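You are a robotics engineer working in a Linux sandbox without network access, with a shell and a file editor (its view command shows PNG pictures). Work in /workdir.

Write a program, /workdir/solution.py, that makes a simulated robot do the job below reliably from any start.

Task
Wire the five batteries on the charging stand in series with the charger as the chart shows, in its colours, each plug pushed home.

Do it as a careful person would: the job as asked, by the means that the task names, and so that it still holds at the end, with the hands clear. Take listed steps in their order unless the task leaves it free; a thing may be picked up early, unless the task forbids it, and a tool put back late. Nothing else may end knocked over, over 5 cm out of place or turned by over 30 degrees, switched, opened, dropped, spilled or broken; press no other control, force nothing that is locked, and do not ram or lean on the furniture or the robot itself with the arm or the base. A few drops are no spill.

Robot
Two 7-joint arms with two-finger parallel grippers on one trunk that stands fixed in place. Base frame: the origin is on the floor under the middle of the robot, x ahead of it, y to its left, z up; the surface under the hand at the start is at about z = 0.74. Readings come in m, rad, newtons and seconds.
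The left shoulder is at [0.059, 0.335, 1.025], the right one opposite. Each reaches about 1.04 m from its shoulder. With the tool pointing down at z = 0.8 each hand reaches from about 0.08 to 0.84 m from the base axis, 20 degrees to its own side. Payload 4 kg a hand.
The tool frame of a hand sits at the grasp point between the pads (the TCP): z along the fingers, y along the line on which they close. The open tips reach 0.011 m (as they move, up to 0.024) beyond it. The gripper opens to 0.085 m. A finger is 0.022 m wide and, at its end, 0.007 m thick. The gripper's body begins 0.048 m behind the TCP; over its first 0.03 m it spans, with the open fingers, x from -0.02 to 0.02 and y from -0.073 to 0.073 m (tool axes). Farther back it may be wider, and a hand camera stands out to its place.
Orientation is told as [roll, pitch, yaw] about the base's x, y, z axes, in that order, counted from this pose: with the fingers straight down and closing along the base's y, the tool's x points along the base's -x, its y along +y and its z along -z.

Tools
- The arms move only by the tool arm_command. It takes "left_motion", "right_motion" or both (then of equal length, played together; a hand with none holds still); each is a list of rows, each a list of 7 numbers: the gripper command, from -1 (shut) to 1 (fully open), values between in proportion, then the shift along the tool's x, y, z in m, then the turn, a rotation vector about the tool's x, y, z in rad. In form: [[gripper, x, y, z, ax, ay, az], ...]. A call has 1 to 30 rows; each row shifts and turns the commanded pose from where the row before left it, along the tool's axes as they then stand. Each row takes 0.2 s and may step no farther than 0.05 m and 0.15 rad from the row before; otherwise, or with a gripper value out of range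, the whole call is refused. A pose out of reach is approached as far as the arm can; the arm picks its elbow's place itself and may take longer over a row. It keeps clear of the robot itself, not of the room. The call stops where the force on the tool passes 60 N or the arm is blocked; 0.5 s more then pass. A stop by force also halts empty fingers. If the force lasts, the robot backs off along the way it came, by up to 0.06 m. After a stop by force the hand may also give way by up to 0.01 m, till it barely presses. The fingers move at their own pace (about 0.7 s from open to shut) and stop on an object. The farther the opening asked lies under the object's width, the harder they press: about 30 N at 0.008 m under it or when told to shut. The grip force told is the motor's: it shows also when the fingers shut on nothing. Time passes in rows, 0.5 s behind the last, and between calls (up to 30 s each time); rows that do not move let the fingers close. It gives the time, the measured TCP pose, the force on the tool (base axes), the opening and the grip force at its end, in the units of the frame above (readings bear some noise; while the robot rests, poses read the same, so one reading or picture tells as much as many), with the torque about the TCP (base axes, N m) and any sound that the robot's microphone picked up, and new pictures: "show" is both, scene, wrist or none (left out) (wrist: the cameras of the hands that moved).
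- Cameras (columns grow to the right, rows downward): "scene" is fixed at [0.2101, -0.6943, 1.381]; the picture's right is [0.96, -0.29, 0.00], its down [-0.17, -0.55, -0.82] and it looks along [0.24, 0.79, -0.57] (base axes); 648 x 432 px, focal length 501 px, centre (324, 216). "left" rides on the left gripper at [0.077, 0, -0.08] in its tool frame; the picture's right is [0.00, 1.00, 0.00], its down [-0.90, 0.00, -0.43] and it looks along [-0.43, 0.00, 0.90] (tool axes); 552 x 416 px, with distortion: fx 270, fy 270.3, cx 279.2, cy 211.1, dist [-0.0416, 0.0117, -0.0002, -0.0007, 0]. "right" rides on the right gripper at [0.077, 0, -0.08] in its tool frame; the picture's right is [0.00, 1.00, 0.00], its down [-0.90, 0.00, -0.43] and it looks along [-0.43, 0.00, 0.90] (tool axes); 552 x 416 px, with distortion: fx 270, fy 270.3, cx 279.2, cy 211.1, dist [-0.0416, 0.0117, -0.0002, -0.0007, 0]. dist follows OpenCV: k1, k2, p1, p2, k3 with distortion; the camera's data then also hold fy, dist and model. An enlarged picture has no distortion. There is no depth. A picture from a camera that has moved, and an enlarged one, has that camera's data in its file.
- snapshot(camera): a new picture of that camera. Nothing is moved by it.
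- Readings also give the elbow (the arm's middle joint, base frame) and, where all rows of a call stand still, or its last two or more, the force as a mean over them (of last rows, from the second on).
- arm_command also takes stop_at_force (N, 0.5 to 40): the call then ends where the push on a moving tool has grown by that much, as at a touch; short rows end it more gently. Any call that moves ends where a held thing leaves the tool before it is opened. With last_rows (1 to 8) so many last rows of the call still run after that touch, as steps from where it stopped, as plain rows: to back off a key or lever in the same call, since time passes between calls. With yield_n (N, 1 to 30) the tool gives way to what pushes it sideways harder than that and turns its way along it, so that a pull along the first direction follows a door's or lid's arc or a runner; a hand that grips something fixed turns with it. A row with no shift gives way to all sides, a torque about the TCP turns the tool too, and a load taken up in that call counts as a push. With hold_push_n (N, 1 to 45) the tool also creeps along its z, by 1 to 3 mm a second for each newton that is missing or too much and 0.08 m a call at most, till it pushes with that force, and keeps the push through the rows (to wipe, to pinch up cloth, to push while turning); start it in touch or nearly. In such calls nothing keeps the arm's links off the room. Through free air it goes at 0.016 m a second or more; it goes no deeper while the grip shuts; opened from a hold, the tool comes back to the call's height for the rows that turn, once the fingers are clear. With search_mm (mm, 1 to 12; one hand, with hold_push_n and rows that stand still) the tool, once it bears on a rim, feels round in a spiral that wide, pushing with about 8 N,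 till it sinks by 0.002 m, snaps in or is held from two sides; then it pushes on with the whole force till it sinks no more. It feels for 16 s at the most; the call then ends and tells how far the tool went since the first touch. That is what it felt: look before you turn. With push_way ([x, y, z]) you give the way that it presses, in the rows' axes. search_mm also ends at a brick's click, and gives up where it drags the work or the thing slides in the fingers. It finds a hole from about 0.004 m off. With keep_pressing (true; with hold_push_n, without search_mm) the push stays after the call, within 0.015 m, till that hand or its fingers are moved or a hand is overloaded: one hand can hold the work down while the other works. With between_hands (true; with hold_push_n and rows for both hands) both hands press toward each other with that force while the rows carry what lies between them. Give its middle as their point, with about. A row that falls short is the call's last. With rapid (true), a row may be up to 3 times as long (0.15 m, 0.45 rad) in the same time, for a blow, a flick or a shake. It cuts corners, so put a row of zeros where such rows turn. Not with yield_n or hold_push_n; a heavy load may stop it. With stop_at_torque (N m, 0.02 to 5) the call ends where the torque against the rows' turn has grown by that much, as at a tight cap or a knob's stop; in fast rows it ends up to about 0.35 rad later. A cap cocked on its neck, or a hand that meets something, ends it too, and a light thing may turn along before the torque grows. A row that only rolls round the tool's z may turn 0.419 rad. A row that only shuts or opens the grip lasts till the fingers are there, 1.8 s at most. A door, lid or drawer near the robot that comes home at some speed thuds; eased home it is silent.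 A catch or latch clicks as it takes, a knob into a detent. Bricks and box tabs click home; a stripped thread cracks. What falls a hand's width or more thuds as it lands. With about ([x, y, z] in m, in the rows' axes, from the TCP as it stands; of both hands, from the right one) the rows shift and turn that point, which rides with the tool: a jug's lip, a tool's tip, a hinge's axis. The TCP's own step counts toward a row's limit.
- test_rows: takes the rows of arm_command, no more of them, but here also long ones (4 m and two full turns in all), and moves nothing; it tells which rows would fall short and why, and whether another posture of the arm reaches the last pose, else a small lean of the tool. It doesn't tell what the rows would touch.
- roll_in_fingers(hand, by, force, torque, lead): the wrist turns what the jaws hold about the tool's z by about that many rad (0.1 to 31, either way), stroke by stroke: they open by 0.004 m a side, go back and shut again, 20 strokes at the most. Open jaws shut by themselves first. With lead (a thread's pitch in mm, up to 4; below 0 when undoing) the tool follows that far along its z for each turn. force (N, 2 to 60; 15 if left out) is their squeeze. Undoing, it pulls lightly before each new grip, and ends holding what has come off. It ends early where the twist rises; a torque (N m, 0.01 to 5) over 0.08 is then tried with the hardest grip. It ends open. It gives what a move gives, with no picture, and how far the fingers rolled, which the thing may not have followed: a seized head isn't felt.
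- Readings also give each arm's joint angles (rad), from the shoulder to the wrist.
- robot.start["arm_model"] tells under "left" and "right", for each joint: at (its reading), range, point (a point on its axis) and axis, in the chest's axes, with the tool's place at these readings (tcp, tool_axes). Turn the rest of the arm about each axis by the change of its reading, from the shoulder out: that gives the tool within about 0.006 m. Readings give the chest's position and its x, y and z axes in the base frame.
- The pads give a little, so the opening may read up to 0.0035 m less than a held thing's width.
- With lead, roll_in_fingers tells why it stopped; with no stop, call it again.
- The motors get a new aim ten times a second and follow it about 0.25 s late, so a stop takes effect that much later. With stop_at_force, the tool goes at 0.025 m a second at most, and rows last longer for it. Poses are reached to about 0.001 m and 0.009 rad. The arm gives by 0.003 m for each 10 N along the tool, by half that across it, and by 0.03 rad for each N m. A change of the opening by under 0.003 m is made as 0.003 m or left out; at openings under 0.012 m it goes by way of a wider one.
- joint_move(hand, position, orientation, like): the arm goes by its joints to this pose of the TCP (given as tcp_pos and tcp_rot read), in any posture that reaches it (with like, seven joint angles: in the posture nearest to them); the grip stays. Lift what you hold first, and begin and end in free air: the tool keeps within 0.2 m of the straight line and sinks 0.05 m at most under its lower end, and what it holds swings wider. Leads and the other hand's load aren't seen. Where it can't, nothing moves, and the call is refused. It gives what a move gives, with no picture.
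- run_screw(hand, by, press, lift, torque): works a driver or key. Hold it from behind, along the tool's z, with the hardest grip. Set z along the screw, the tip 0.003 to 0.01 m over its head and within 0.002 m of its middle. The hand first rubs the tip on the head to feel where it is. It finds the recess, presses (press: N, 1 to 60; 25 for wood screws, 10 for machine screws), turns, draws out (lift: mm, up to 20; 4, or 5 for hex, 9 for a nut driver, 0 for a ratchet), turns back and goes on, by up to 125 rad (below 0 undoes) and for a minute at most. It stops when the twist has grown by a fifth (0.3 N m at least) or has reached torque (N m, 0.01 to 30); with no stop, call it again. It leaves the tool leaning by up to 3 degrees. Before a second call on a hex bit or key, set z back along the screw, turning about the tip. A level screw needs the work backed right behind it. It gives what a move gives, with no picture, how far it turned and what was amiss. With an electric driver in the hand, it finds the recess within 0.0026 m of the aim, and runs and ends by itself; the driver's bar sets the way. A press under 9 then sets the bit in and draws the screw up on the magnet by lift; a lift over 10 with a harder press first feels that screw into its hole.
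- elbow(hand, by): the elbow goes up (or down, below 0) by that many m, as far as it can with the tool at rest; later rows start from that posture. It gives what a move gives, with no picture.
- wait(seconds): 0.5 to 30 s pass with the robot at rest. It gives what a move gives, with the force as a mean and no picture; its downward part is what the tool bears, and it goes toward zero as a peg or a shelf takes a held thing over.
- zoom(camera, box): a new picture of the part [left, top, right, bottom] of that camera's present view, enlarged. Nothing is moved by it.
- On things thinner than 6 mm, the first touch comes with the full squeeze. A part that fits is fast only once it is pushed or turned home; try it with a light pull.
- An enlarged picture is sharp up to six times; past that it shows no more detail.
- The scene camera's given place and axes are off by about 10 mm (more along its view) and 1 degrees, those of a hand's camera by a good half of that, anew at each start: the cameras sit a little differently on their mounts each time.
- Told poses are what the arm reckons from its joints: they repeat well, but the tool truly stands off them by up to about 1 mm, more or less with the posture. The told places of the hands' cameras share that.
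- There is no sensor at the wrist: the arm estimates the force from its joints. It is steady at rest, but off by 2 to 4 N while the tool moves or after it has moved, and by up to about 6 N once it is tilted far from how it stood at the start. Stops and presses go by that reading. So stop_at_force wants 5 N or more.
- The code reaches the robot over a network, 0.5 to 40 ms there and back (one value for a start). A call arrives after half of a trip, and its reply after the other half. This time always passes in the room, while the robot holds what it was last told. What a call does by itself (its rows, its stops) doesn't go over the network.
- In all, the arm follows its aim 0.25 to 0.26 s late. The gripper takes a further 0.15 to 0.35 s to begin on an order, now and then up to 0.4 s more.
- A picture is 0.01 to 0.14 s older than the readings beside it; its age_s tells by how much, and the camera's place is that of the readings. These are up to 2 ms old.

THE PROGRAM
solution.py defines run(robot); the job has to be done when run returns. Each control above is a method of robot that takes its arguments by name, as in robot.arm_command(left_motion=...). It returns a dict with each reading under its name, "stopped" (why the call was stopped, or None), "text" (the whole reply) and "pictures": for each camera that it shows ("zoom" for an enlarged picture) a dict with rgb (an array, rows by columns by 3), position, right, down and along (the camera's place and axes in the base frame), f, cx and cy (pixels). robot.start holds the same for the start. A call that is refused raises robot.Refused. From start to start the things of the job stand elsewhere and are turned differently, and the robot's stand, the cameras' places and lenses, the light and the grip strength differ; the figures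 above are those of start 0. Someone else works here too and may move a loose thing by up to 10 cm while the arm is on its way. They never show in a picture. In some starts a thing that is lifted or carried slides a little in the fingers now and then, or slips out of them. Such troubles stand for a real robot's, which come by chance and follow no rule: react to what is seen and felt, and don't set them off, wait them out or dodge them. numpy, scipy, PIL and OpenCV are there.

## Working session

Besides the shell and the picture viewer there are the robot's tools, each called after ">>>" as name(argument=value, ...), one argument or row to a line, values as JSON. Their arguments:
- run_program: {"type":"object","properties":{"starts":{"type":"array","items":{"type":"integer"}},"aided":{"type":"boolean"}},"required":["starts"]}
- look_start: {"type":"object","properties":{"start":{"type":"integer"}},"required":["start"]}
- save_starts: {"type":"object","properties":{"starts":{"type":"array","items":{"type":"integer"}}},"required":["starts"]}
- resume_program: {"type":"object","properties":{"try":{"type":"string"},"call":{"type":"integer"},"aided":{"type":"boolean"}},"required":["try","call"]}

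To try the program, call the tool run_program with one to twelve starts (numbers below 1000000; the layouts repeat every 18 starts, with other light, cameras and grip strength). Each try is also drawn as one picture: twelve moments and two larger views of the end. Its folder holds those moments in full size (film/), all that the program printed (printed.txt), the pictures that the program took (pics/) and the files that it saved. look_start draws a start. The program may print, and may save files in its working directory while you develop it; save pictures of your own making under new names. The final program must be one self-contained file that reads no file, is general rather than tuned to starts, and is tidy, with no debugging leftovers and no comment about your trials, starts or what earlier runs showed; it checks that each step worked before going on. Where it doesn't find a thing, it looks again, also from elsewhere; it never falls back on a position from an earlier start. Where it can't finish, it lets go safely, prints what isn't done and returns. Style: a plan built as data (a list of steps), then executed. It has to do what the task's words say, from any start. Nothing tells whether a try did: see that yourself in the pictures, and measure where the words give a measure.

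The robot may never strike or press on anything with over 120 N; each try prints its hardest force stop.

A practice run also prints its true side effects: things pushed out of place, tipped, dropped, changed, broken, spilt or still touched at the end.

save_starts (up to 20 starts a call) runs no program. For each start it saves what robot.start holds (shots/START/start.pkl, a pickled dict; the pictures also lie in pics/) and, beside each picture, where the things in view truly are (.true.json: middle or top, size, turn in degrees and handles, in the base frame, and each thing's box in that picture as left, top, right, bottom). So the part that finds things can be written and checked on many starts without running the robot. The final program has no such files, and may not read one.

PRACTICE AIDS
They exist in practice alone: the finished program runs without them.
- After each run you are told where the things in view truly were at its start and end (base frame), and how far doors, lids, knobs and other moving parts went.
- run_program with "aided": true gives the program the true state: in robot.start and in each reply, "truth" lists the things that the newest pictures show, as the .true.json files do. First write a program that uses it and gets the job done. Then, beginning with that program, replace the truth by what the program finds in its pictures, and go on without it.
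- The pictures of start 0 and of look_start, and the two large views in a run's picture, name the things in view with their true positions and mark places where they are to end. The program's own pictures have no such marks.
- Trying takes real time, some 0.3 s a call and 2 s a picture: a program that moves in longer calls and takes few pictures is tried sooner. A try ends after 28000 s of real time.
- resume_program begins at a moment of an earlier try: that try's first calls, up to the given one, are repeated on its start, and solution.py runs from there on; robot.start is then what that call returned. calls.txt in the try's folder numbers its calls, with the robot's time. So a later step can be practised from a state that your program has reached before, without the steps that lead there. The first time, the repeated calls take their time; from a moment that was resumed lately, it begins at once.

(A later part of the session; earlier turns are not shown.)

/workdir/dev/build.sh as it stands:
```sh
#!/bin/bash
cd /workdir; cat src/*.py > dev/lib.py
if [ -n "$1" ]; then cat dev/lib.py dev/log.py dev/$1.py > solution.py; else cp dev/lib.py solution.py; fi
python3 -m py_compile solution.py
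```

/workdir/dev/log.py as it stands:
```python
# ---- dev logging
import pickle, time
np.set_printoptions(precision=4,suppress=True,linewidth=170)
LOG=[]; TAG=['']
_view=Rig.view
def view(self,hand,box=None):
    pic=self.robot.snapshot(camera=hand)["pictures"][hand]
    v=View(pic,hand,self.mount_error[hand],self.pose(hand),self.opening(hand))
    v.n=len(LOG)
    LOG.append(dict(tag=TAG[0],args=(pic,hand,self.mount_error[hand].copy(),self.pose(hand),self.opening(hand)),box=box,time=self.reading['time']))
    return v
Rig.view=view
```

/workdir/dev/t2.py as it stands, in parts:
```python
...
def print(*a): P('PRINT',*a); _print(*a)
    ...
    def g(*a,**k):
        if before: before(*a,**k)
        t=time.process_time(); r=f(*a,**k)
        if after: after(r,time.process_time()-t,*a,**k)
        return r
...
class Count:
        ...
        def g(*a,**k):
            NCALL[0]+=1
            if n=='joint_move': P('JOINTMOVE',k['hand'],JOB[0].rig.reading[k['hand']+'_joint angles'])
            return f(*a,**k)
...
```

>>> run_program(
  starts=[0,1,2,3,4,5,6,7],
  aided=true,
)

```text
start 0: the program crashed; ended at 202 s after 115 calls; force stops 0; side effects: cs lead blue b is still touched; picture: runs/019_start0/film.png
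truly, at the start (base frame, m): red lead middle [0.326, 0.207, 0.743]; red plug middle [0.42, 0.239, 0.747], turned -81.0 degrees; red plug middle [0.424, 0.21, 0.747], turned -77.0 degrees; blue lead middle [0.262, 0.2, 0.745]; blue plug middle [0.344, 0.258, 0.747], turned -66.0 degrees; blue plug middle [0.362, 0.211, 0.747], turned -73.0 degrees; blue lead middle [0.392, 0.082, 0.743]; blue plug middle [0.491, 0.098, 0.747], turned -93.0 degrees; blue plug middle [0.488, 0.056, 0.747], turned -93.0 degrees; blue lead middle [0.319, -0.042, 0.743]; blue plug middle [0.408, 0.003, 0.747], turned -74.0 degrees; blue plug middle [0.419, -0.038, 0.747], turned -78.0 degrees; blue lead middle [0.318, -0.215, 0.743]; blue plug middle [0.418, -0.22, 0.747], turned -105.0 degrees; blue plug middle [0.407, -0.26, 0.747], turned -105.0 degrees; black lead middle [0.29, -0.159, 0.746]
truly, at the end (base frame, m): red lead middle [0.326, 0.207, 0.743]; red plug middle [0.42, 0.239, 0.747], turned -81.0 degrees; red plug middle [0.424, 0.21, 0.747], turned -77.0 degrees; blue lead middle [0.262, 0.2, 0.745]; blue plug middle [0.344, 0.258, 0.747], turned -66.0 degrees; blue plug middle [0.362, 0.211, 0.747], turned -73.0 degrees; blue lead middle [0.434, 0.065, 0.797]; blue plug middle [0.53, 0.11, 0.802], turned -90.0 degrees; blue plug middle [0.53, 0.022, 0.802], turned -90.0 degrees; blue lead middle [0.415, 0.053, 0.801]; blue plug middle [0.53, 0.058, 0.802], turned -90.0 degrees; blue plug middle [0.445, -0.044, 0.837], turned -146.0 degrees; blue lead middle [0.318, -0.215, 0.743]; blue plug middle [0.418, -0.22, 0.747], turned -105.0 degrees; blue plug middle [0.407, -0.26, 0.747], turned -105.0 degrees; black lead middle [0.29, -0.159, 0.746]
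Traceback (most recent call last):
  File "solution.py", line 1585, in run
    job.do()
    ~~~~~~^^
  File "solution.py", line 1570, in do
    self.wire(due)
    ~~~~~~~~~^^^^^
  File "solution.py", line 1554, in wire
    self.move_plug(scene, plug, socket, way)
    ~~~~~~~~~~~~~~^^^^^^^^^^^^^^^^^^^^^^^^^^
  File "solution.py", line 1478, in move_plug
    held = self.take(plug, grasp)
  File "solution.py", line 1614, in take
    P('PRINT inject slide',d,round(a,3))
    ^
NameError: name 'P' is not defined. Did you mean: 'UP'?

start 1: the program crashed; ended at 93 s after 50 calls; force stops 0; side effects: cs lead blue b is still touched; picture: runs/019_start1/film.png
truly, at the start (base frame, m): red lead middle [0.421, 0.141, 0.743]; red plug middle [0.516, 0.113, 0.747], turned -118.0 degrees; red plug middle [0.497, 0.076, 0.747], turned -118.0 degrees; blue lead middle [0.397, 0.264, 0.743]; blue plug middle [0.497, 0.26, 0.747], turned -104.0 degrees; blue plug middle [0.486, 0.22, 0.747], turned -104.0 degrees; blue lead middle [0.414, 0.052, 0.743]; blue plug middle [0.508, 0.019, 0.747], turned -122.0 degrees; blue plug middle [0.486, -0.017, 0.747], turned -122.0 degrees; blue lead middle [0.41, -0.072, 0.743]; blue plug middle [0.504, -0.107, 0.747], turned -123.0 degrees; blue plug middle [0.481, -0.142, 0.747], turned -123.0 degrees; blue lead middle [0.442, -0.358, 0.743]; blue plug middle [0.515, -0.29, 0.747], turned -59.0 degrees; blue plug middle [0.536, -0.326, 0.747], turned -59.0 degrees; black lead middle [0.344, -0.216, 0.743]
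truly, at the end (base frame, m): red lead middle [0.421, 0.141, 0.743]; red plug middle [0.516, 0.113, 0.747], turned -118.0 degrees; red plug middle [0.497, 0.076, 0.747], turned -118.0 degrees; blue lead middle [0.397, 0.264, 0.743]; blue plug middle [0.497, 0.26, 0.747], turned -104.0 degrees; blue plug middle [0.486, 0.22, 0.747], turned -104.0 degrees; blue lead middle [0.412, 0.05, 0.78]; blue plug middle [0.511, 0.023, 0.747], turned -120.0 degrees; blue plug middle [0.48, -0.011, 0.835], turned -122.0 degrees; blue lead middle [0.41, -0.072, 0.743]; blue plug middle [0.504, -0.107, 0.747], turned -123.0 degrees; blue plug middle [0.481, -0.142, 0.747], turned -123.0 degrees; blue lead middle [0.442, -0.358, 0.743]; blue plug middle [0.515, -0.29, 0.747], turned -59.0 degrees; blue plug middle [0.536, -0.326, 0.747], turned -59.0 degrees; black lead middle [0.344, -0.216, 0.743]
Traceback (most recent call last):
  File "solution.py", line 1585, in run
    job.do()
    ~~~~~~^^
  File "solution.py", line 1570, in do
    self.wire(due)
    ~~~~~~~~~^^^^^
  File "solution.py", line 1554, in wire
    self.move_plug(scene, plug, socket, way)
    ~~~~~~~~~~~~~~^^^^^^^^^^^^^^^^^^^^^^^^^^
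  File "solution.py", line 1478, in move_plug
    held = self.take(plug, grasp)
  File "solution.py", line 1614, in take
    P('PRINT inject slide',d,round(a,3))
    ^
NameError: name 'P' is not defined. Did you mean: 'UP'?

start 2: the program crashed; ended at 612 s after 310 calls; force stops 0; side effects: cs lead blue b is still touched; picture: runs/019_start2/film.png
truly, at the start (base frame, m): red lead middle [0.365, 0.01, 0.743]; red plug middle [0.454, 0.054, 0.747], turned -76.0 degrees; red plug middle [0.464, 0.013, 0.747], turned -76.0 degrees; blue lead middle [0.413, 0.177, 0.743]; blue plug middle [0.509, 0.149, 0.747], turned -119.0 degrees; blue plug middle [0.488, 0.112, 0.747], turned -119.0 degrees; blue lead middle [0.364, -0.08, 0.746]; blue plug middle [0.443, -0.034, 0.749], turned 130.0 degrees; blue plug middle [0.46, -0.059, 0.747], turned 96.0 degrees; blue lead middle [0.424, -0.146, 0.743]; blue plug middle [0.524, -0.149, 0.747], turned -101.0 degrees; blue plug middle [0.514, -0.188, 0.747], turned -104.0 degrees; blue lead middle [0.36, -0.404, 0.746]; blue plug middle [0.456, -0.407, 0.747], turned 95.0 degrees; blue plug middle [0.449, -0.435, 0.749], turned 61.0 degrees; black lead middle [0.417, -0.294, 0.743]
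truly, at the end (base frame, m): red lead middle [0.366, 0.01, 0.743]; red plug middle [0.456, 0.052, 0.747], turned -76.0 degrees; red plug middle [0.465, 0.013, 0.747], turned -75.0 degrees; blue lead middle [0.484, 0.021, 0.787]; blue plug middle [0.58, 0.048, 0.802], turned -90.0 degrees; blue plug middle [0.58, -0.004, 0.802], turned -90.0 degrees; blue lead middle [0.49, -0.076, 0.788]; blue plug middle [0.58, -0.128, 0.802], turned 90.0 degrees; blue plug middle [0.58, -0.04, 0.802], turned 91.0 degrees; blue lead middle [0.485, -0.135, 0.786]; blue plug middle [0.58, -0.092, 0.802], turned -90.0 degrees; blue plug middle [0.58, -0.18, 0.802], turned -90.0 degrees; blue lead middle [0.478, -0.191, 0.794]; blue plug middle [0.486, -0.273, 0.754], turned 132.0 degrees; blue plug middle [0.574, -0.216, 0.801], turned 89.0 degrees; black lead middle [0.42, -0.287, 0.743]
Traceback (most recent call last):
  File "solution.py", line 1585, in run
    job.do()
    ~~~~~~^^
  File "solution.py", line 1570, in do
    self.wire(due)
    ~~~~~~~~~^^^^^
  File "solution.py", line 1554, in wire
    self.move_plug(scene, plug, socket, way)
    ~~~~~~~~~~~~~~^^^^^^^^^^^^^^^^^^^^^^^^^^
  File "solution.py", line 1483, in move_plug
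    snapped = self.insert(held, socket)
  File "solution.py", line 1622, in insert
    return _insert(s,held,socket)
  File "solution.py", line 1458, in insert
    snapped = entered and self.push(held, hole, force, idle)
                          ~~~~~~~~~^^^^^^^^^^^^^^^^^^^^^^^^^
  File "solution.py", line 1629, in push
    if FLAG.pop('soft',0): P('PRINT inject soft'); s.rig.move(s.hand,s.rig.pose(s.hand),pressing=True); return False
                           ^
NameError: name 'P' is not defined. Did you mean: 'UP'?

start 3: the program crashed; ended at 127 s after 72 calls; force stops 0; side effects: cs lead blue a is still touched; picture: runs/019_start3/film.png
truly, at the start (base frame, m): red lead middle [0.416, 0.242, 0.743]; red plug middle [0.515, 0.246, 0.747], turned -99.0 degrees; red plug middle [0.508, 0.205, 0.747], turned -99.0 degrees; blue lead middle [0.328, 0.262, 0.744]; blue plug middle [0.428, 0.286, 0.747], turned -86.0 degrees; blue plug middle [0.423, 0.247, 0.747], turned -85.0 degrees; blue lead middle [0.408, 0.057, 0.743]; blue plug middle [0.501, 0.091, 0.747], turned -82.0 degrees; blue plug middle [0.507, 0.05, 0.747], turned -82.0 degrees; blue lead middle [0.433, -0.03, 0.743]; blue plug middle [0.531, -0.009, 0.747], turned -90.0 degrees; blue plug middle [0.531, -0.051, 0.747], turned -90.0 degrees; blue lead middle [0.417, -0.234, 0.743]; blue plug middle [0.504, -0.184, 0.747], turned -73.0 degrees; blue plug middle [0.516, -0.225, 0.747], turned -73.0 degrees; black lead middle [0.356, -0.118, 0.743]
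truly, at the end (base frame, m): red lead middle [0.416, 0.242, 0.743]; red plug middle [0.515, 0.246, 0.747], turned -99.0 degrees; red plug middle [0.508, 0.205, 0.747], turned -99.0 degrees; blue lead middle [0.328, 0.262, 0.744]; blue plug middle [0.428, 0.286, 0.747], turned -86.0 degrees; blue plug middle [0.423, 0.247, 0.747], turned -85.0 degrees; blue lead middle [0.469, 0.03, 0.8]; blue plug middle [0.524, 0.11, 0.835], turned -52.0 degrees; blue plug middle [0.58, 0.022, 0.802], turned -90.0 degrees; blue lead middle [0.433, -0.03, 0.743]; blue plug middle [0.531, -0.009, 0.747], turned -90.0 degrees; blue plug middle [0.531, -0.051, 0.747], turned -90.0 degrees; blue lead middle [0.417, -0.234, 0.743]; blue plug middle [0.504, -0.184, 0.747], turned -73.0 degrees; blue plug middle [0.516, -0.225, 0.747], turned -73.0 degrees; black lead middle [0.356, -0.118, 0.743]
Traceback (most recent call last):
  File "solution.py", line 1585, in run
    job.do()
    ~~~~~~^^
  File "solution.py", line 1570, in do
    self.wire(due)
    ~~~~~~~~~^^^^^
  File "solution.py", line 1554, in wire
    self.move_plug(scene, plug, socket, way)
    ~~~~~~~~~~~~~~^^^^^^^^^^^^^^^^^^^^^^^^^^
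  File "solution.py", line 1478, in move_plug
    held = self.take(plug, grasp)
  File "solution.py", line 1614, in take
    P('PRINT inject slide',d,round(a,3))
    ^
NameError: name 'P' is not defined. Did you mean: 'UP'?

start 4: the program crashed; ended at 207 s after 110 calls; force stops 0; side effects: cs lead blue a is still touched; picture: runs/019_start4/film.png
truly, at the start (base frame, m): red lead middle [0.292, 0.191, 0.743]; red plug middle [0.391, 0.2, 0.747], turned -97.0 degrees; red plug middle [0.386, 0.158, 0.747], turned -97.0 degrees; blue lead middle [0.377, 0.384, 0.743]; blue plug middle [0.476, 0.397, 0.747], turned -95.0 degrees; blue plug middle [0.472, 0.355, 0.747], turned -95.0 degrees; blue lead middle [0.38, 0.14, 0.744]; blue plug middle [0.464, 0.183, 0.747], turned -67.0 degrees; blue plug middle [0.48, 0.145, 0.747], turned -67.0 degrees; blue lead middle [0.386, 0.052, 0.743]; blue plug middle [0.483, 0.077, 0.747], turned -88.0 degrees; blue plug middle [0.484, 0.035, 0.747], turned -88.0 degrees; blue lead middle [0.313, -0.211, 0.745]; blue plug middle [0.413, -0.2, 0.747], turned -95.0 degrees; blue plug middle [0.408, -0.243, 0.747], turned -97.0 degrees; black lead middle [0.37, -0.178, 0.743]
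truly, at the end (base frame, m): red lead middle [0.292, 0.191, 0.743]; red plug middle [0.391, 0.2, 0.747], turned -97.0 degrees; red plug middle [0.386, 0.158, 0.747], turned -97.0 degrees; blue lead middle [0.377, 0.384, 0.743]; blue plug middle [0.476, 0.397, 0.747], turned -95.0 degrees; blue plug middle [0.472, 0.355, 0.747], turned -95.0 degrees; blue lead middle [0.436, 0.075, 0.787]; blue plug middle [0.53, 0.11, 0.802], turned -90.0 degrees; blue plug middle [0.53, 0.022, 0.802], turned -90.0 degrees; blue lead middle [0.278, -0.039, 0.777]; blue plug middle [0.35, 0.014, 0.836], turned -68.0 degrees; blue plug middle [0.387, -0.045, 0.747], turned -79.0 degrees; blue lead middle [0.313, -0.211, 0.745]; blue plug middle [0.413, -0.2, 0.747], turned -95.0 degrees; blue plug middle [0.408, -0.243, 0.747], turned -97.0 degrees; black lead middle [0.37, -0.178, 0.743]
Traceback (most recent call last):
  File "solution.py", line 1585, in run
    job.do()
    ~~~~~~^^
  File "solution.py", line 1570, in do
    self.wire(due)
    ~~~~~~~~~^^^^^
  File "solution.py", line 1554, in wire
    self.move_plug(scene, plug, socket, way)
    ~~~~~~~~~~~~~~^^^^^^^^^^^^^^^^^^^^^^^^^^
  File "solution.py", line 1478, in move_plug
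    held = self.take(plug, grasp)
  File "solution.py", line 1614, in take
    P('PRINT inject slide',d,round(a,3))
    ^
NameError: name 'P' is not defined. Did you mean: 'UP'?

start 5: the program crashed; ended at 107 s after 54 calls; force stops 0; side effects: cs lead blue b is still touched; picture: runs/019_start5/film.png
truly, at the start (base frame, m): red lead middle [0.467, -0.011, 0.743]; red plug middle [0.55, 0.044, 0.747], turned -69.0 degrees; red plug middle [0.566, 0.005, 0.747], turned -69.0 degrees; blue lead middle [0.402, 0.113, 0.743]; blue plug middle [0.498, 0.141, 0.747], turned -86.0 degrees; blue plug middle [0.501, 0.1, 0.747], turned -86.0 degrees; blue lead middle [0.475, -0.076, 0.743]; blue plug middle [0.569, -0.043, 0.747], turned -83.0 degrees; blue plug middle [0.574, -0.085, 0.747], turned -83.0 degrees; blue lead middle [0.467, -0.147, 0.743]; blue plug middle [0.567, -0.152, 0.747], turned -105.0 degrees; blue plug middle [0.556, -0.192, 0.747], turned -105.0 degrees; blue lead middle [0.47, -0.477, 0.743]; blue plug middle [0.543, -0.409, 0.747], turned -60.0 degrees; blue plug middle [0.564, -0.446, 0.747], turned -60.0 degrees; black lead middle [0.442, -0.252, 0.743]
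truly, at the end (base frame, m): red lead middle [0.467, -0.011, 0.743]; red plug middle [0.55, 0.044, 0.747], turned -69.0 degrees; red plug middle [0.566, 0.005, 0.747], turned -69.0 degrees; blue lead middle [0.402, 0.113, 0.743]; blue plug middle [0.498, 0.141, 0.747], turned -86.0 degrees; blue plug middle [0.501, 0.1, 0.747], turned -86.0 degrees; blue lead middle [0.475, -0.08, 0.782]; blue plug middle [0.569, -0.038, 0.747], turned -80.0 degrees; blue plug middle [0.566, -0.086, 0.837], turned -83.0 degrees; blue lead middle [0.467, -0.147, 0.743]; blue plug middle [0.567, -0.152, 0.747], turned -105.0 degrees; blue plug middle [0.556, -0.192, 0.747], turned -105.0 degrees; blue lead middle [0.47, -0.477, 0.743]; blue plug middle [0.543, -0.409, 0.747], turned -60.0 degrees; blue plug middle [0.564, -0.446, 0.747], turned -60.0 degrees; black lead middle [0.442, -0.252, 0.743]
Traceback (most recent call last):
  File "solution.py", line 1585, in run
    job.do()
    ~~~~~~^^
  File "solution.py", line 1570, in do
    self.wire(due)
    ~~~~~~~~~^^^^^
  File "solution.py", line 1554, in wire
    self.move_plug(scene, plug, socket, way)
    ~~~~~~~~~~~~~~^^^^^^^^^^^^^^^^^^^^^^^^^^
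  File "solution.py", line 1478, in move_plug
    held = self.take(plug, grasp)
  File "solution.py", line 1614, in take
    P('PRINT inject slide',d,round(a,3))
    ^
NameError: name 'P' is not defined. Did you mean: 'UP'?

start 6: the program crashed; ended at 92 s after 50 calls; force stops 0; side effects: cs lead blue a is still touched; picture: runs/019_start6/film.png
truly, at the start (base frame, m): red lead middle [0.44, 0.098, 0.743]; red plug middle [0.538, 0.126, 0.747], turned -82.0 degrees; red plug middle [0.535, 0.088, 0.747], turned -83.0 degrees; blue lead middle [0.477, 0.305, 0.743]; blue plug middle [0.577, 0.297, 0.747], turned -107.0 degrees; blue plug middle [0.565, 0.257, 0.747], turned -107.0 degrees; blue lead middle [0.406, -0.004, 0.747]; blue plug middle [0.5, 0.006, 0.747], turned 102.0 degrees; blue plug middle [0.496, -0.039, 0.748], turned 62.0 degrees; blue lead middle [0.435, -0.177, 0.745]; blue plug middle [0.514, -0.118, 0.747], turned -65.0 degrees; blue plug middle [0.531, -0.151, 0.747], turned -66.0 degrees; blue lead middle [0.47, -0.296, 0.743]; blue plug middle [0.569, -0.278, 0.747], turned -92.0 degrees; blue plug middle [0.567, -0.32, 0.747], turned -92.0 degrees; black lead middle [0.454, -0.222, 0.743]
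truly, at the end (base frame, m): red lead middle [0.44, 0.098, 0.743]; red plug middle [0.538, 0.126, 0.747], turned -82.0 degrees; red plug middle [0.535, 0.088, 0.747], turned -83.0 degrees; blue lead middle [0.477, 0.305, 0.743]; blue plug middle [0.577, 0.297, 0.747], turned -107.0 degrees; blue plug middle [0.565, 0.257, 0.747], turned -107.0 degrees; blue lead middle [0.403, -0.006, 0.788]; blue plug middle [0.49, 0.004, 0.836], turned 103.0 degrees; blue plug middle [0.497, -0.035, 0.747], turned 65.0 degrees; blue lead middle [0.435, -0.177, 0.745]; blue plug middle [0.514, -0.118, 0.747], turned -65.0 degrees; blue plug middle [0.531, -0.151, 0.747], turned -66.0 degrees; blue lead middle [0.47, -0.296, 0.743]; blue plug middle [0.569, -0.278, 0.747], turned -92.0 degrees; blue plug middle [0.567, -0.32, 0.747], turned -92.0 degrees; black lead middle [0.454, -0.222, 0.743]
Traceback (most recent call last):
  File "solution.py", line 1585, in run
    job.do()
    ~~~~~~^^
  File "solution.py", line 1570, in do
    self.wire(due)
    ~~~~~~~~~^^^^^
  File "solution.py", line 1554, in wire
    self.move_plug(scene, plug, socket, way)
    ~~~~~~~~~~~~~~^^^^^^^^^^^^^^^^^^^^^^^^^^
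  File "solution.py", line 1478, in move_plug
    held = self.take(plug, grasp)
  File "solution.py", line 1614, in take
    P('PRINT inject slide',d,round(a,3))
    ^
NameError: name 'P' is not defined. Did you mean: 'UP'?

start 7: the program crashed; ended at 160 s after 92 calls; force stops 0; side effects: cs lead blue b is still touched; picture: runs/019_start7/film.png
truly, at the start (base frame, m): red lead middle [0.375, 0.183, 0.743]; red plug middle [0.474, 0.193, 0.747], turned -96.0 degrees; red plug middle [0.47, 0.151, 0.747], turned -96.0 degrees; blue lead middle [0.374, 0.317, 0.743]; blue plug middle [0.473, 0.326, 0.747], turned -97.0 degrees; blue plug middle [0.468, 0.284, 0.747], turned -97.0 degrees; blue lead middle [0.336, 0.077, 0.743]; blue plug middle [0.436, 0.073, 0.747], turned -105.0 degrees; blue plug middle [0.425, 0.032, 0.747], turned -105.0 degrees; blue lead middle [0.312, -0.064, 0.743]; blue plug middle [0.403, -0.024, 0.747], turned -79.0 degrees; blue plug middle [0.411, -0.065, 0.747], turned -79.0 degrees; blue lead middle [0.303, -0.289, 0.743]; blue plug middle [0.402, -0.281, 0.747], turned -98.0 degrees; blue plug middle [0.397, -0.323, 0.747], turned -98.0 degrees; black lead middle [0.347, -0.212, 0.743]
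truly, at the end (base frame, m): red lead middle [0.375, 0.183, 0.743]; red plug middle [0.474, 0.193, 0.747], turned -96.0 degrees; red plug middle [0.47, 0.151, 0.747], turned -96.0 degrees; blue lead middle [0.374, 0.317, 0.743]; blue plug middle [0.473, 0.326, 0.747], turned -97.0 degrees; blue plug middle [0.468, 0.284, 0.747], turned -97.0 degrees; blue lead middle [0.435, 0.015, 0.787]; blue plug middle [0.53, 0.06, 0.802], turned -90.0 degrees; blue plug middle [0.53, -0.028, 0.802], turned -90.0 degrees; blue lead middle [0.312, -0.068, 0.782]; blue plug middle [0.402, -0.019, 0.747], turned -75.0 degrees; blue plug middle [0.404, -0.067, 0.835], turned -78.0 degrees; blue lead middle [0.303, -0.289, 0.743]; blue plug middle [0.402, -0.281, 0.747], turned -98.0 degrees; blue plug middle [0.397, -0.323, 0.747], turned -98.0 degrees; black lead middle [0.347, -0.212, 0.743]
Traceback (most recent call last):
  File "solution.py", line 1585, in run
    job.do()
    ~~~~~~^^
  File "solution.py", line 1570, in do
    self.wire(due)
    ~~~~~~~~~^^^^^
  File "solution.py", line 1554, in wire
    self.move_plug(scene, plug, socket, way)
    ~~~~~~~~~~~~~~^^^^^^^^^^^^^^^^^^^^^^^^^^
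  File "solution.py", line 1478, in move_plug
    held = self.take(plug, grasp)
  File "solution.py", line 1614, in take
    P('PRINT inject slide',d,round(a,3))
    ^
NameError: name 'P' is not defined. Did you mean: 'UP'?
```

```bash
cd /workdir; mv dev/t3.py dev/inj.py; cat dev/t2.py dev/inj.py > dev/t3.py; dev/build.sh t3; grep -c "^def P" solution.py; python3 -c "import runpy; g=runpy.run_path('solution.py'); print(g['run'], g['P'])"
```

```text
1
<function run at 0x7f39889c5300> <function P at 0x7f39889c42c0>
```

>>> run_program(
  starts=[0,1,2,3,4,5,6,7],
  aided=true,
)

```text
start 0: the program ran to its end; ended at 938 s after 558 calls; force stops 0; side effects: none; picture: runs/020_start0/film.png
truly, at the start (base frame, m): red lead middle [0.326, 0.207, 0.743]; red plug middle [0.42, 0.239, 0.747], turned -81.0 degrees; red plug middle [0.424, 0.21, 0.747], turned -77.0 degrees; blue lead middle [0.262, 0.2, 0.745]; blue plug middle [0.344, 0.258, 0.747], turned -66.0 degrees; blue plug middle [0.362, 0.211, 0.747], turned -73.0 degrees; blue lead middle [0.392, 0.082, 0.743]; blue plug middle [0.491, 0.098, 0.747], turned -93.0 degrees; blue plug middle [0.488, 0.056, 0.747], turned -93.0 degrees; blue lead middle [0.319, -0.042, 0.743]; blue plug middle [0.408, 0.003, 0.747], turned -74.0 degrees; blue plug middle [0.419, -0.038, 0.747], turned -78.0 degrees; blue lead middle [0.318, -0.215, 0.743]; blue plug middle [0.418, -0.22, 0.747], turned -105.0 degrees; blue plug middle [0.407, -0.26, 0.747], turned -105.0 degrees; black lead middle [0.29, -0.159, 0.746]
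truly, at the end (base frame, m): red lead middle [0.435, 0.278, 0.787]; red plug middle [0.53, 0.32, 0.802], turned -90.0 degrees; red plug middle [0.53, 0.234, 0.802], turned -90.0 degrees; blue lead middle [0.434, 0.17, 0.788]; blue plug middle [0.53, 0.198, 0.802], turned -90.0 degrees; blue plug middle [0.53, 0.146, 0.802], turned -90.0 degrees; blue lead middle [0.435, 0.065, 0.786]; blue plug middle [0.53, 0.11, 0.802], turned -91.0 degrees; blue plug middle [0.53, 0.022, 0.802], turned -90.0 degrees; blue lead middle [0.435, 0.015, 0.788]; blue plug middle [0.53, 0.058, 0.802], turned -90.0 degrees; blue plug middle [0.53, -0.03, 0.802], turned -90.0 degrees; blue lead middle [0.44, -0.106, 0.774]; blue plug middle [0.53, -0.066, 0.802], turned -90.0 degrees; blue plug middle [0.53, -0.154, 0.802], turned -90.0 degrees; black lead middle [0.453, -0.182, 0.809]
The black plug for minus of the charger: the plug is no longer where it was seen. Looking again.
The black plug for minus of battery 5: something is in the way of the fingers. Looking again.
The black plug for minus of the charger: the plug is no longer where it was seen. Looking again.
The red plug for plus of the charger: the plug is no longer where it was seen. Looking again.
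All twelve plugs are home, wired as the chart shows.
real 781

start 1: the program ran to its end; ended at 1026 s after 631 calls; force stops 0; side effects: none; picture: runs/020_start1/film.png
truly, at the start (base frame, m): red lead middle [0.421, 0.141, 0.743]; red plug middle [0.516, 0.113, 0.747], turned -118.0 degrees; red plug middle [0.497, 0.076, 0.747], turned -118.0 degrees; blue lead middle [0.397, 0.264, 0.743]; blue plug middle [0.497, 0.26, 0.747], turned -104.0 degrees; blue plug middle [0.486, 0.22, 0.747], turned -104.0 degrees; blue lead middle [0.414, 0.052, 0.743]; blue plug middle [0.508, 0.019, 0.747], turned -122.0 degrees; blue plug middle [0.486, -0.017, 0.747], turned -122.0 degrees; blue lead middle [0.41, -0.072, 0.743]; blue plug middle [0.504, -0.107, 0.747], turned -123.0 degrees; blue plug middle [0.481, -0.142, 0.747], turned -123.0 degrees; blue lead middle [0.442, -0.358, 0.743]; blue plug middle [0.515, -0.29, 0.747], turned -59.0 degrees; blue plug middle [0.536, -0.326, 0.747], turned -59.0 degrees; black lead middle [0.344, -0.216, 0.743]
truly, at the end (base frame, m): red lead middle [0.485, 0.178, 0.786]; red plug middle [0.58, 0.22, 0.802], turned -90.0 degrees; red plug middle [0.58, 0.134, 0.802], turned -90.0 degrees; blue lead middle [0.484, 0.07, 0.787]; blue plug middle [0.58, 0.098, 0.802], turned -89.0 degrees; blue plug middle [0.58, 0.046, 0.802], turned -90.0 degrees; blue lead middle [0.486, -0.035, 0.784]; blue plug middle [0.58, 0.01, 0.802], turned -90.0 degrees; blue plug middle [0.58, -0.078, 0.802], turned -90.0 degrees; blue lead middle [0.487, -0.085, 0.788]; blue plug middle [0.58, -0.042, 0.802], turned -90.0 degrees; blue plug middle [0.58, -0.13, 0.802], turned -90.0 degrees; blue lead middle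 [0.485, -0.213, 0.787]; blue plug middle [0.58, -0.166, 0.802], turned -91.0 degrees; blue plug middle [0.58, -0.254, 0.802], turned -90.0 degrees; black lead middle [0.487, -0.281, 0.786]
All twelve plugs are home, wired as the chart shows.
real 875

start 2: the program ran to its end; ended at 706 s after 418 calls; force stops 0; side effects: none; picture: runs/020_start2/film.png
truly, at the start (base frame, m): red lead middle [0.365, 0.01, 0.743]; red plug middle [0.454, 0.054, 0.747], turned -76.0 degrees; red plug middle [0.464, 0.013, 0.747], turned -76.0 degrees; blue lead middle [0.413, 0.177, 0.743]; blue plug middle [0.509, 0.149, 0.747], turned -119.0 degrees; blue plug middle [0.488, 0.112, 0.747], turned -119.0 degrees; blue lead middle [0.364, -0.08, 0.746]; blue plug middle [0.443, -0.034, 0.749], turned 130.0 degrees; blue plug middle [0.46, -0.059, 0.747], turned 96.0 degrees; blue lead middle [0.424, -0.146, 0.743]; blue plug middle [0.524, -0.149, 0.747], turned -101.0 degrees; blue plug middle [0.514, -0.188, 0.747], turned -104.0 degrees; blue lead middle [0.36, -0.404, 0.746]; blue plug middle [0.456, -0.407, 0.747], turned 95.0 degrees; blue plug middle [0.449, -0.435, 0.749], turned 61.0 degrees; black lead middle [0.417, -0.294, 0.743]
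truly, at the end (base frame, m): red lead middle [0.485, 0.125, 0.787]; red plug middle [0.58, 0.17, 0.802], turned -90.0 degrees; red plug middle [0.58, 0.084, 0.802], turned -90.0 degrees; blue lead middle [0.483, 0.021, 0.793]; blue plug middle [0.58, 0.048, 0.802], turned -91.0 degrees; blue plug middle [0.58, -0.004, 0.802], turned -90.0 degrees; blue lead middle [0.496, -0.059, 0.786]; blue plug middle [0.58, -0.128, 0.802], turned 90.0 degrees; blue plug middle [0.58, -0.04, 0.802], turned 90.0 degrees; blue lead middle [0.485, -0.135, 0.787]; blue plug middle [0.58, -0.092, 0.802], turned -90.0 degrees; blue plug middle [0.58, -0.18, 0.802], turned -90.0 degrees; blue lead middle [0.495, -0.253, 0.792]; blue plug middle [0.58, -0.304, 0.802], turned -90.0 degrees; blue plug middle [0.58, -0.216, 0.802], turned 91.0 degrees; black lead middle [0.487, -0.33, 0.789]
The blue plug for minus of battery 2: the fingers did not shut on the cable. Looking again.
All twelve plugs are home, wired as the chart shows.
real 668

start 3: the program ran to its end; ended at 621 s after 424 calls; force stops 0; side effects: none; picture: runs/020_start3/film.png
truly, at the start (base frame, m): red lead middle [0.416, 0.242, 0.743]; red plug middle [0.515, 0.246, 0.747], turned -99.0 degrees; red plug middle [0.508, 0.205, 0.747], turned -99.0 degrees; blue lead middle [0.328, 0.262, 0.744]; blue plug middle [0.428, 0.286, 0.747], turned -86.0 degrees; blue plug middle [0.423, 0.247, 0.747], turned -85.0 degrees; blue lead middle [0.408, 0.057, 0.743]; blue plug middle [0.501, 0.091, 0.747], turned -82.0 degrees; blue plug middle [0.507, 0.05, 0.747], turned -82.0 degrees; blue lead middle [0.433, -0.03, 0.743]; blue plug middle [0.531, -0.009, 0.747], turned -90.0 degrees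; blue plug middle [0.531, -0.051, 0.747], turned -90.0 degrees; blue lead middle [0.417, -0.234, 0.743]; blue plug middle [0.504, -0.184, 0.747], turned -73.0 degrees; blue plug middle [0.516, -0.225, 0.747], turned -73.0 degrees; black lead middle [0.356, -0.118, 0.743]
truly, at the end (base frame, m): red lead middle [0.485, 0.278, 0.787]; red plug middle [0.58, 0.32, 0.802], turned -90.0 degrees; red plug middle [0.58, 0.234, 0.802], turned -90.0 degrees; blue lead middle [0.484, 0.17, 0.787]; blue plug middle [0.58, 0.198, 0.802], turned -89.0 degrees; blue plug middle [0.58, 0.146, 0.802], turned -90.0 degrees; blue lead middle [0.485, 0.064, 0.785]; blue plug middle [0.58, 0.11, 0.802], turned -90.0 degrees; blue plug middle [0.58, 0.022, 0.802], turned -90.0 degrees; blue lead middle [0.485, 0.016, 0.787]; blue plug middle [0.58, 0.058, 0.802], turned -90.0 degrees; blue plug middle [0.58, -0.03, 0.802], turned -90.0 degrees; blue lead middle [0.485, -0.109, 0.786]; blue plug middle [0.58, -0.066, 0.802], turned -90.0 degrees; blue plug middle [0.58, -0.154, 0.802], turned -90.0 degrees; black lead middle [0.487, -0.178, 0.788]
All twelve plugs are home, wired as the chart shows.
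real 584

start 4: the program ran to its end; ended at 150 s after 77 calls; force stops 0; side effects: cs lead blue a is still touched; picture: runs/020_start4/film.png
truly, at the start (base frame, m): red lead middle [0.292, 0.191, 0.743]; red plug middle [0.391, 0.2, 0.747], turned -97.0 degrees; red plug middle [0.386, 0.158, 0.747], turned -97.0 degrees; blue lead middle [0.377, 0.384, 0.743]; blue plug middle [0.476, 0.397, 0.747], turned -95.0 degrees; blue plug middle [0.472, 0.355, 0.747], turned -95.0 degrees; blue lead middle [0.38, 0.14, 0.744]; blue plug middle [0.464, 0.183, 0.747], turned -67.0 degrees; blue plug middle [0.48, 0.145, 0.747], turned -67.0 degrees; blue lead middle [0.386, 0.052, 0.743]; blue plug middle [0.483, 0.077, 0.747], turned -88.0 degrees; blue plug middle [0.484, 0.035, 0.747], turned -88.0 degrees; blue lead middle [0.313, -0.211, 0.745]; blue plug middle [0.413, -0.2, 0.747], turned -95.0 degrees; blue plug middle [0.408, -0.243, 0.747], turned -97.0 degrees; black lead middle [0.37, -0.178, 0.743]
truly, at the end (base frame, m): red lead middle [0.292, 0.191, 0.743]; red plug middle [0.391, 0.2, 0.747], turned -97.0 degrees; red plug middle [0.386, 0.158, 0.747], turned -96.0 degrees; blue lead middle [0.377, 0.384, 0.743]; blue plug middle [0.476, 0.397, 0.747], turned -95.0 degrees; blue plug middle [0.472, 0.355, 0.747], turned -95.0 degrees; blue lead middle [0.431, 0.069, 0.777]; blue plug middle [0.513, 0.107, 0.809], turned -95.0 degrees; blue plug middle [0.53, 0.022, 0.802], turned -90.0 degrees; blue lead middle [0.386, 0.052, 0.743]; blue plug middle [0.483, 0.077, 0.747], turned -88.0 degrees; blue plug middle [0.484, 0.035, 0.747], turned -88.0 degrees; blue lead middle [0.313, -0.211, 0.745]; blue plug middle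 [0.413, -0.2, 0.747], turned -95.0 degrees; blue plug middle [0.408, -0.243, 0.747], turned -97.0 degrees; black lead middle [0.37, -0.178, 0.743]
^^^^^
  File "solution.py", line 1554, in wire
    self.move_plug(scene, plug, socket, way)
    ~~~~~~~~~~~~~~^^^^^^^^^^^^^^^^^^^^^^^^^^
  File "solution.py", line 1483, in move_plug
    snapped = self.insert(held, socket)
  File "solution.py", line 1682, in insert
    return _insert(s,held,socket)
  File "solution.py", line 1615, in g
    t=time.process_time(); r=f(*a,**k)
                             ~^^^^^^^^
  File "solution.py", line 1460, in insert
    self.stiff += [socket] * entered
                  ~~~~~~~~~^~~~~~~~~
TypeError: can't multiply sequence by non-int of type 'numpy.bool'

real 173

start 5: the program ran to its end; ended at 446 s after 227 calls; force stops 0; side effects: cs lead blue a is still touched; picture: runs/020_start5/film.png
truly, at the start (base frame, m): red lead middle [0.467, -0.011, 0.743]; red plug middle [0.55, 0.044, 0.747], turned -69.0 degrees; red plug middle [0.566, 0.005, 0.747], turned -69.0 degrees; blue lead middle [0.402, 0.113, 0.743]; blue plug middle [0.498, 0.141, 0.747], turned -86.0 degrees; blue plug middle [0.501, 0.1, 0.747], turned -86.0 degrees; blue lead middle [0.475, -0.076, 0.743]; blue plug middle [0.569, -0.043, 0.747], turned -83.0 degrees; blue plug middle [0.574, -0.085, 0.747], turned -83.0 degrees; blue lead middle [0.467, -0.147, 0.743]; blue plug middle [0.567, -0.152, 0.747], turned -105.0 degrees; blue plug middle [0.556, -0.192, 0.747], turned -105.0 degrees; blue lead middle [0.47, -0.477, 0.743]; blue plug middle [0.543, -0.409, 0.747], turned -60.0 degrees; blue plug middle [0.564, -0.446, 0.747], turned -60.0 degrees; black lead middle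 [0.442, -0.252, 0.743]
truly, at the end (base frame, m): red lead middle [0.467, -0.011, 0.743]; red plug middle [0.55, 0.044, 0.747], turned -69.0 degrees; red plug middle [0.566, 0.005, 0.747], turned -69.0 degrees; blue lead middle [0.402, 0.113, 0.743]; blue plug middle [0.498, 0.141, 0.747], turned -86.0 degrees; blue plug middle [0.501, 0.1, 0.747], turned -86.0 degrees; blue lead middle [0.538, -0.088, 0.777]; blue plug middle [0.63, -0.04, 0.802], turned -90.0 degrees; blue plug middle [0.63, -0.128, 0.802], turned -90.0 degrees; blue lead middle [0.534, -0.129, 0.776]; blue plug middle [0.613, -0.09, 0.811], turned -87.0 degrees; blue plug middle [0.629, -0.18, 0.802], turned -90.0 degrees; blue lead middle [0.47, -0.477, 0.743]; blue plug middle [0.543, -0.409, 0.747], turned -60.0 degrees; blue plug middle [0.564, -0.446, 0.747], turned -60.0 degrees; black lead middle [0.442, -0.252, 0.743]
The blue plug for minus of battery 2: the plug is no longer where it was seen. Looking again.
The blue plug for minus of battery 3: the plug slipped out of the fingers. Looking again.
The blue plug for minus of battery 3: the plug did not come up freely with the fingers. Looking again.
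^^^^^
  File "solution.py", line 1554, in wire
    self.move_plug(scene, plug, socket, way)
    ~~~~~~~~~~~~~~^^^^^^^^^^^^^^^^^^^^^^^^^^
  File "solution.py", line 1483, in move_plug
    snapped = self.insert(held, socket)
  File "solution.py", line 1682, in insert
    return _insert(s,held,socket)
  File "solution.py", line 1615, in g
    t=time.process_time(); r=f(*a,**k)
                             ~^^^^^^^^
  File "solution.py", line 1460, in insert
    self.stiff += [socket] * entered
                  ~~~~~~~~~^~~~~~~~~
TypeError: can't multiply sequence by non-int of type 'numpy.bool'

real 456

start 6: the program ran to its end; ended at 382 s after 219 calls; force stops 0; side effects: cs lead blue a is still touched; picture: runs/020_start6/film.png
truly, at the start (base frame, m): red lead middle [0.44, 0.098, 0.743]; red plug middle [0.538, 0.126, 0.747], turned -82.0 degrees; red plug middle [0.535, 0.088, 0.747], turned -83.0 degrees; blue lead middle [0.477, 0.305, 0.743]; blue plug middle [0.577, 0.297, 0.747], turned -107.0 degrees; blue plug middle [0.565, 0.257, 0.747], turned -107.0 degrees; blue lead middle [0.406, -0.004, 0.747]; blue plug middle [0.5, 0.006, 0.747], turned 102.0 degrees; blue plug middle [0.496, -0.039, 0.748], turned 62.0 degrees; blue lead middle [0.435, -0.177, 0.745]; blue plug middle [0.514, -0.118, 0.747], turned -65.0 degrees; blue plug middle [0.531, -0.151, 0.747], turned -66.0 degrees; blue lead middle [0.47, -0.296, 0.743]; blue plug middle [0.569, -0.278, 0.747], turned -92.0 degrees; blue plug middle [0.567, -0.32, 0.747], turned -92.0 degrees; black lead middle [0.454, -0.222, 0.743]
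truly, at the end (base frame, m): red lead middle [0.44, 0.098, 0.743]; red plug middle [0.538, 0.126, 0.747], turned -83.0 degrees; red plug middle [0.535, 0.088, 0.747], turned -83.0 degrees; blue lead middle [0.534, 0.071, 0.788]; blue plug middle [0.63, 0.098, 0.802], turned -91.0 degrees; blue lead middle [0.536, -0.035, 0.788]; blue plug middle [0.63, -0.078, 0.802], turned 90.0 degrees; blue lead middle [0.535, -0.085, 0.788]; blue plug middle [0.63, -0.042, 0.802], turned -90.0 degrees; blue plug middle [0.63, -0.13, 0.802], turned -90.0 degrees; blue lead middle [0.531, -0.176, 0.842]; blue plug middle [0.619, -0.16, 0.803], turned -96.0 degrees; blue plug middle [0.549, -0.262, 0.757], turned -165.0 degrees; black lead middle [0.454, -0.222, 0.743]; black plug middle [0.552, -0.201, 0.747], turned -90.0 degrees; black plug middle [0.552, -0.236, 0.747], turned -86.0 degrees
^^^^^
  File "solution.py", line 1554, in wire
    self.move_plug(scene, plug, socket, way)
    ~~~~~~~~~~~~~~^^^^^^^^^^^^^^^^^^^^^^^^^^
  File "solution.py", line 1483, in move_plug
    snapped = self.insert(held, socket)
  File "solution.py", line 1682, in insert
    return _insert(s,held,socket)
  File "solution.py", line 1615, in g
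    t=time.process_time(); r=f(*a,**k)
                             ~^^^^^^^^
  File "solution.py", line 1460, in insert
    self.stiff += [socket] * entered
                  ~~~~~~~~~^~~~~~~~~
TypeError: can't multiply sequence by non-int of type 'numpy.bool'

real 383

start 7: the program ran to its end; ended at 649 s after 429 calls; force stops 0; side effects: none; picture: runs/020_start7/film.png
truly, at the start (base frame, m): red lead middle [0.375, 0.183, 0.743]; red plug middle [0.474, 0.193, 0.747], turned -96.0 degrees; red plug middle [0.47, 0.151, 0.747], turned -96.0 degrees; blue lead middle [0.374, 0.317, 0.743]; blue plug middle [0.473, 0.326, 0.747], turned -97.0 degrees; blue plug middle [0.468, 0.284, 0.747], turned -97.0 degrees; blue lead middle [0.336, 0.077, 0.743]; blue plug middle [0.436, 0.073, 0.747], turned -105.0 degrees; blue plug middle [0.425, 0.032, 0.747], turned -105.0 degrees; blue lead middle [0.312, -0.064, 0.743]; blue plug middle [0.403, -0.024, 0.747], turned -79.0 degrees; blue plug middle [0.411, -0.065, 0.747], turned -79.0 degrees; blue lead middle [0.303, -0.289, 0.743]; blue plug middle [0.402, -0.281, 0.747], turned -98.0 degrees; blue plug middle [0.397, -0.323, 0.747], turned -98.0 degrees; black lead middle [0.347, -0.212, 0.743]
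truly, at the end (base frame, m): red lead middle [0.435, 0.228, 0.786]; red plug middle [0.53, 0.27, 0.802], turned -90.0 degrees; red plug middle [0.53, 0.184, 0.802], turned -89.0 degrees; blue lead middle [0.434, 0.12, 0.788]; blue plug middle [0.53, 0.148, 0.802], turned -89.0 degrees; blue plug middle [0.53, 0.096, 0.802], turned -90.0 degrees; blue lead middle [0.435, 0.015, 0.785]; blue plug middle [0.53, 0.06, 0.802], turned -90.0 degrees; blue plug middle [0.53, -0.028, 0.802], turned -90.0 degrees; blue lead middle [0.435, -0.037, 0.786]; blue plug middle [0.53, 0.008, 0.802], turned -91.0 degrees; blue plug middle [0.53, -0.08, 0.802], turned -90.0 degrees; blue lead middle [0.435, -0.159, 0.786]; blue plug middle [0.53, -0.116, 0.802], turned -90.0 degrees; blue plug middle [0.53, -0.204, 0.802], turned -90.0 degrees; black lead middle [0.437, -0.228, 0.787]
The red plug for plus of battery 1: the plug is no longer where it was seen. Looking again.
All twelve plugs are home, wired as the chart shows.
real 573
```

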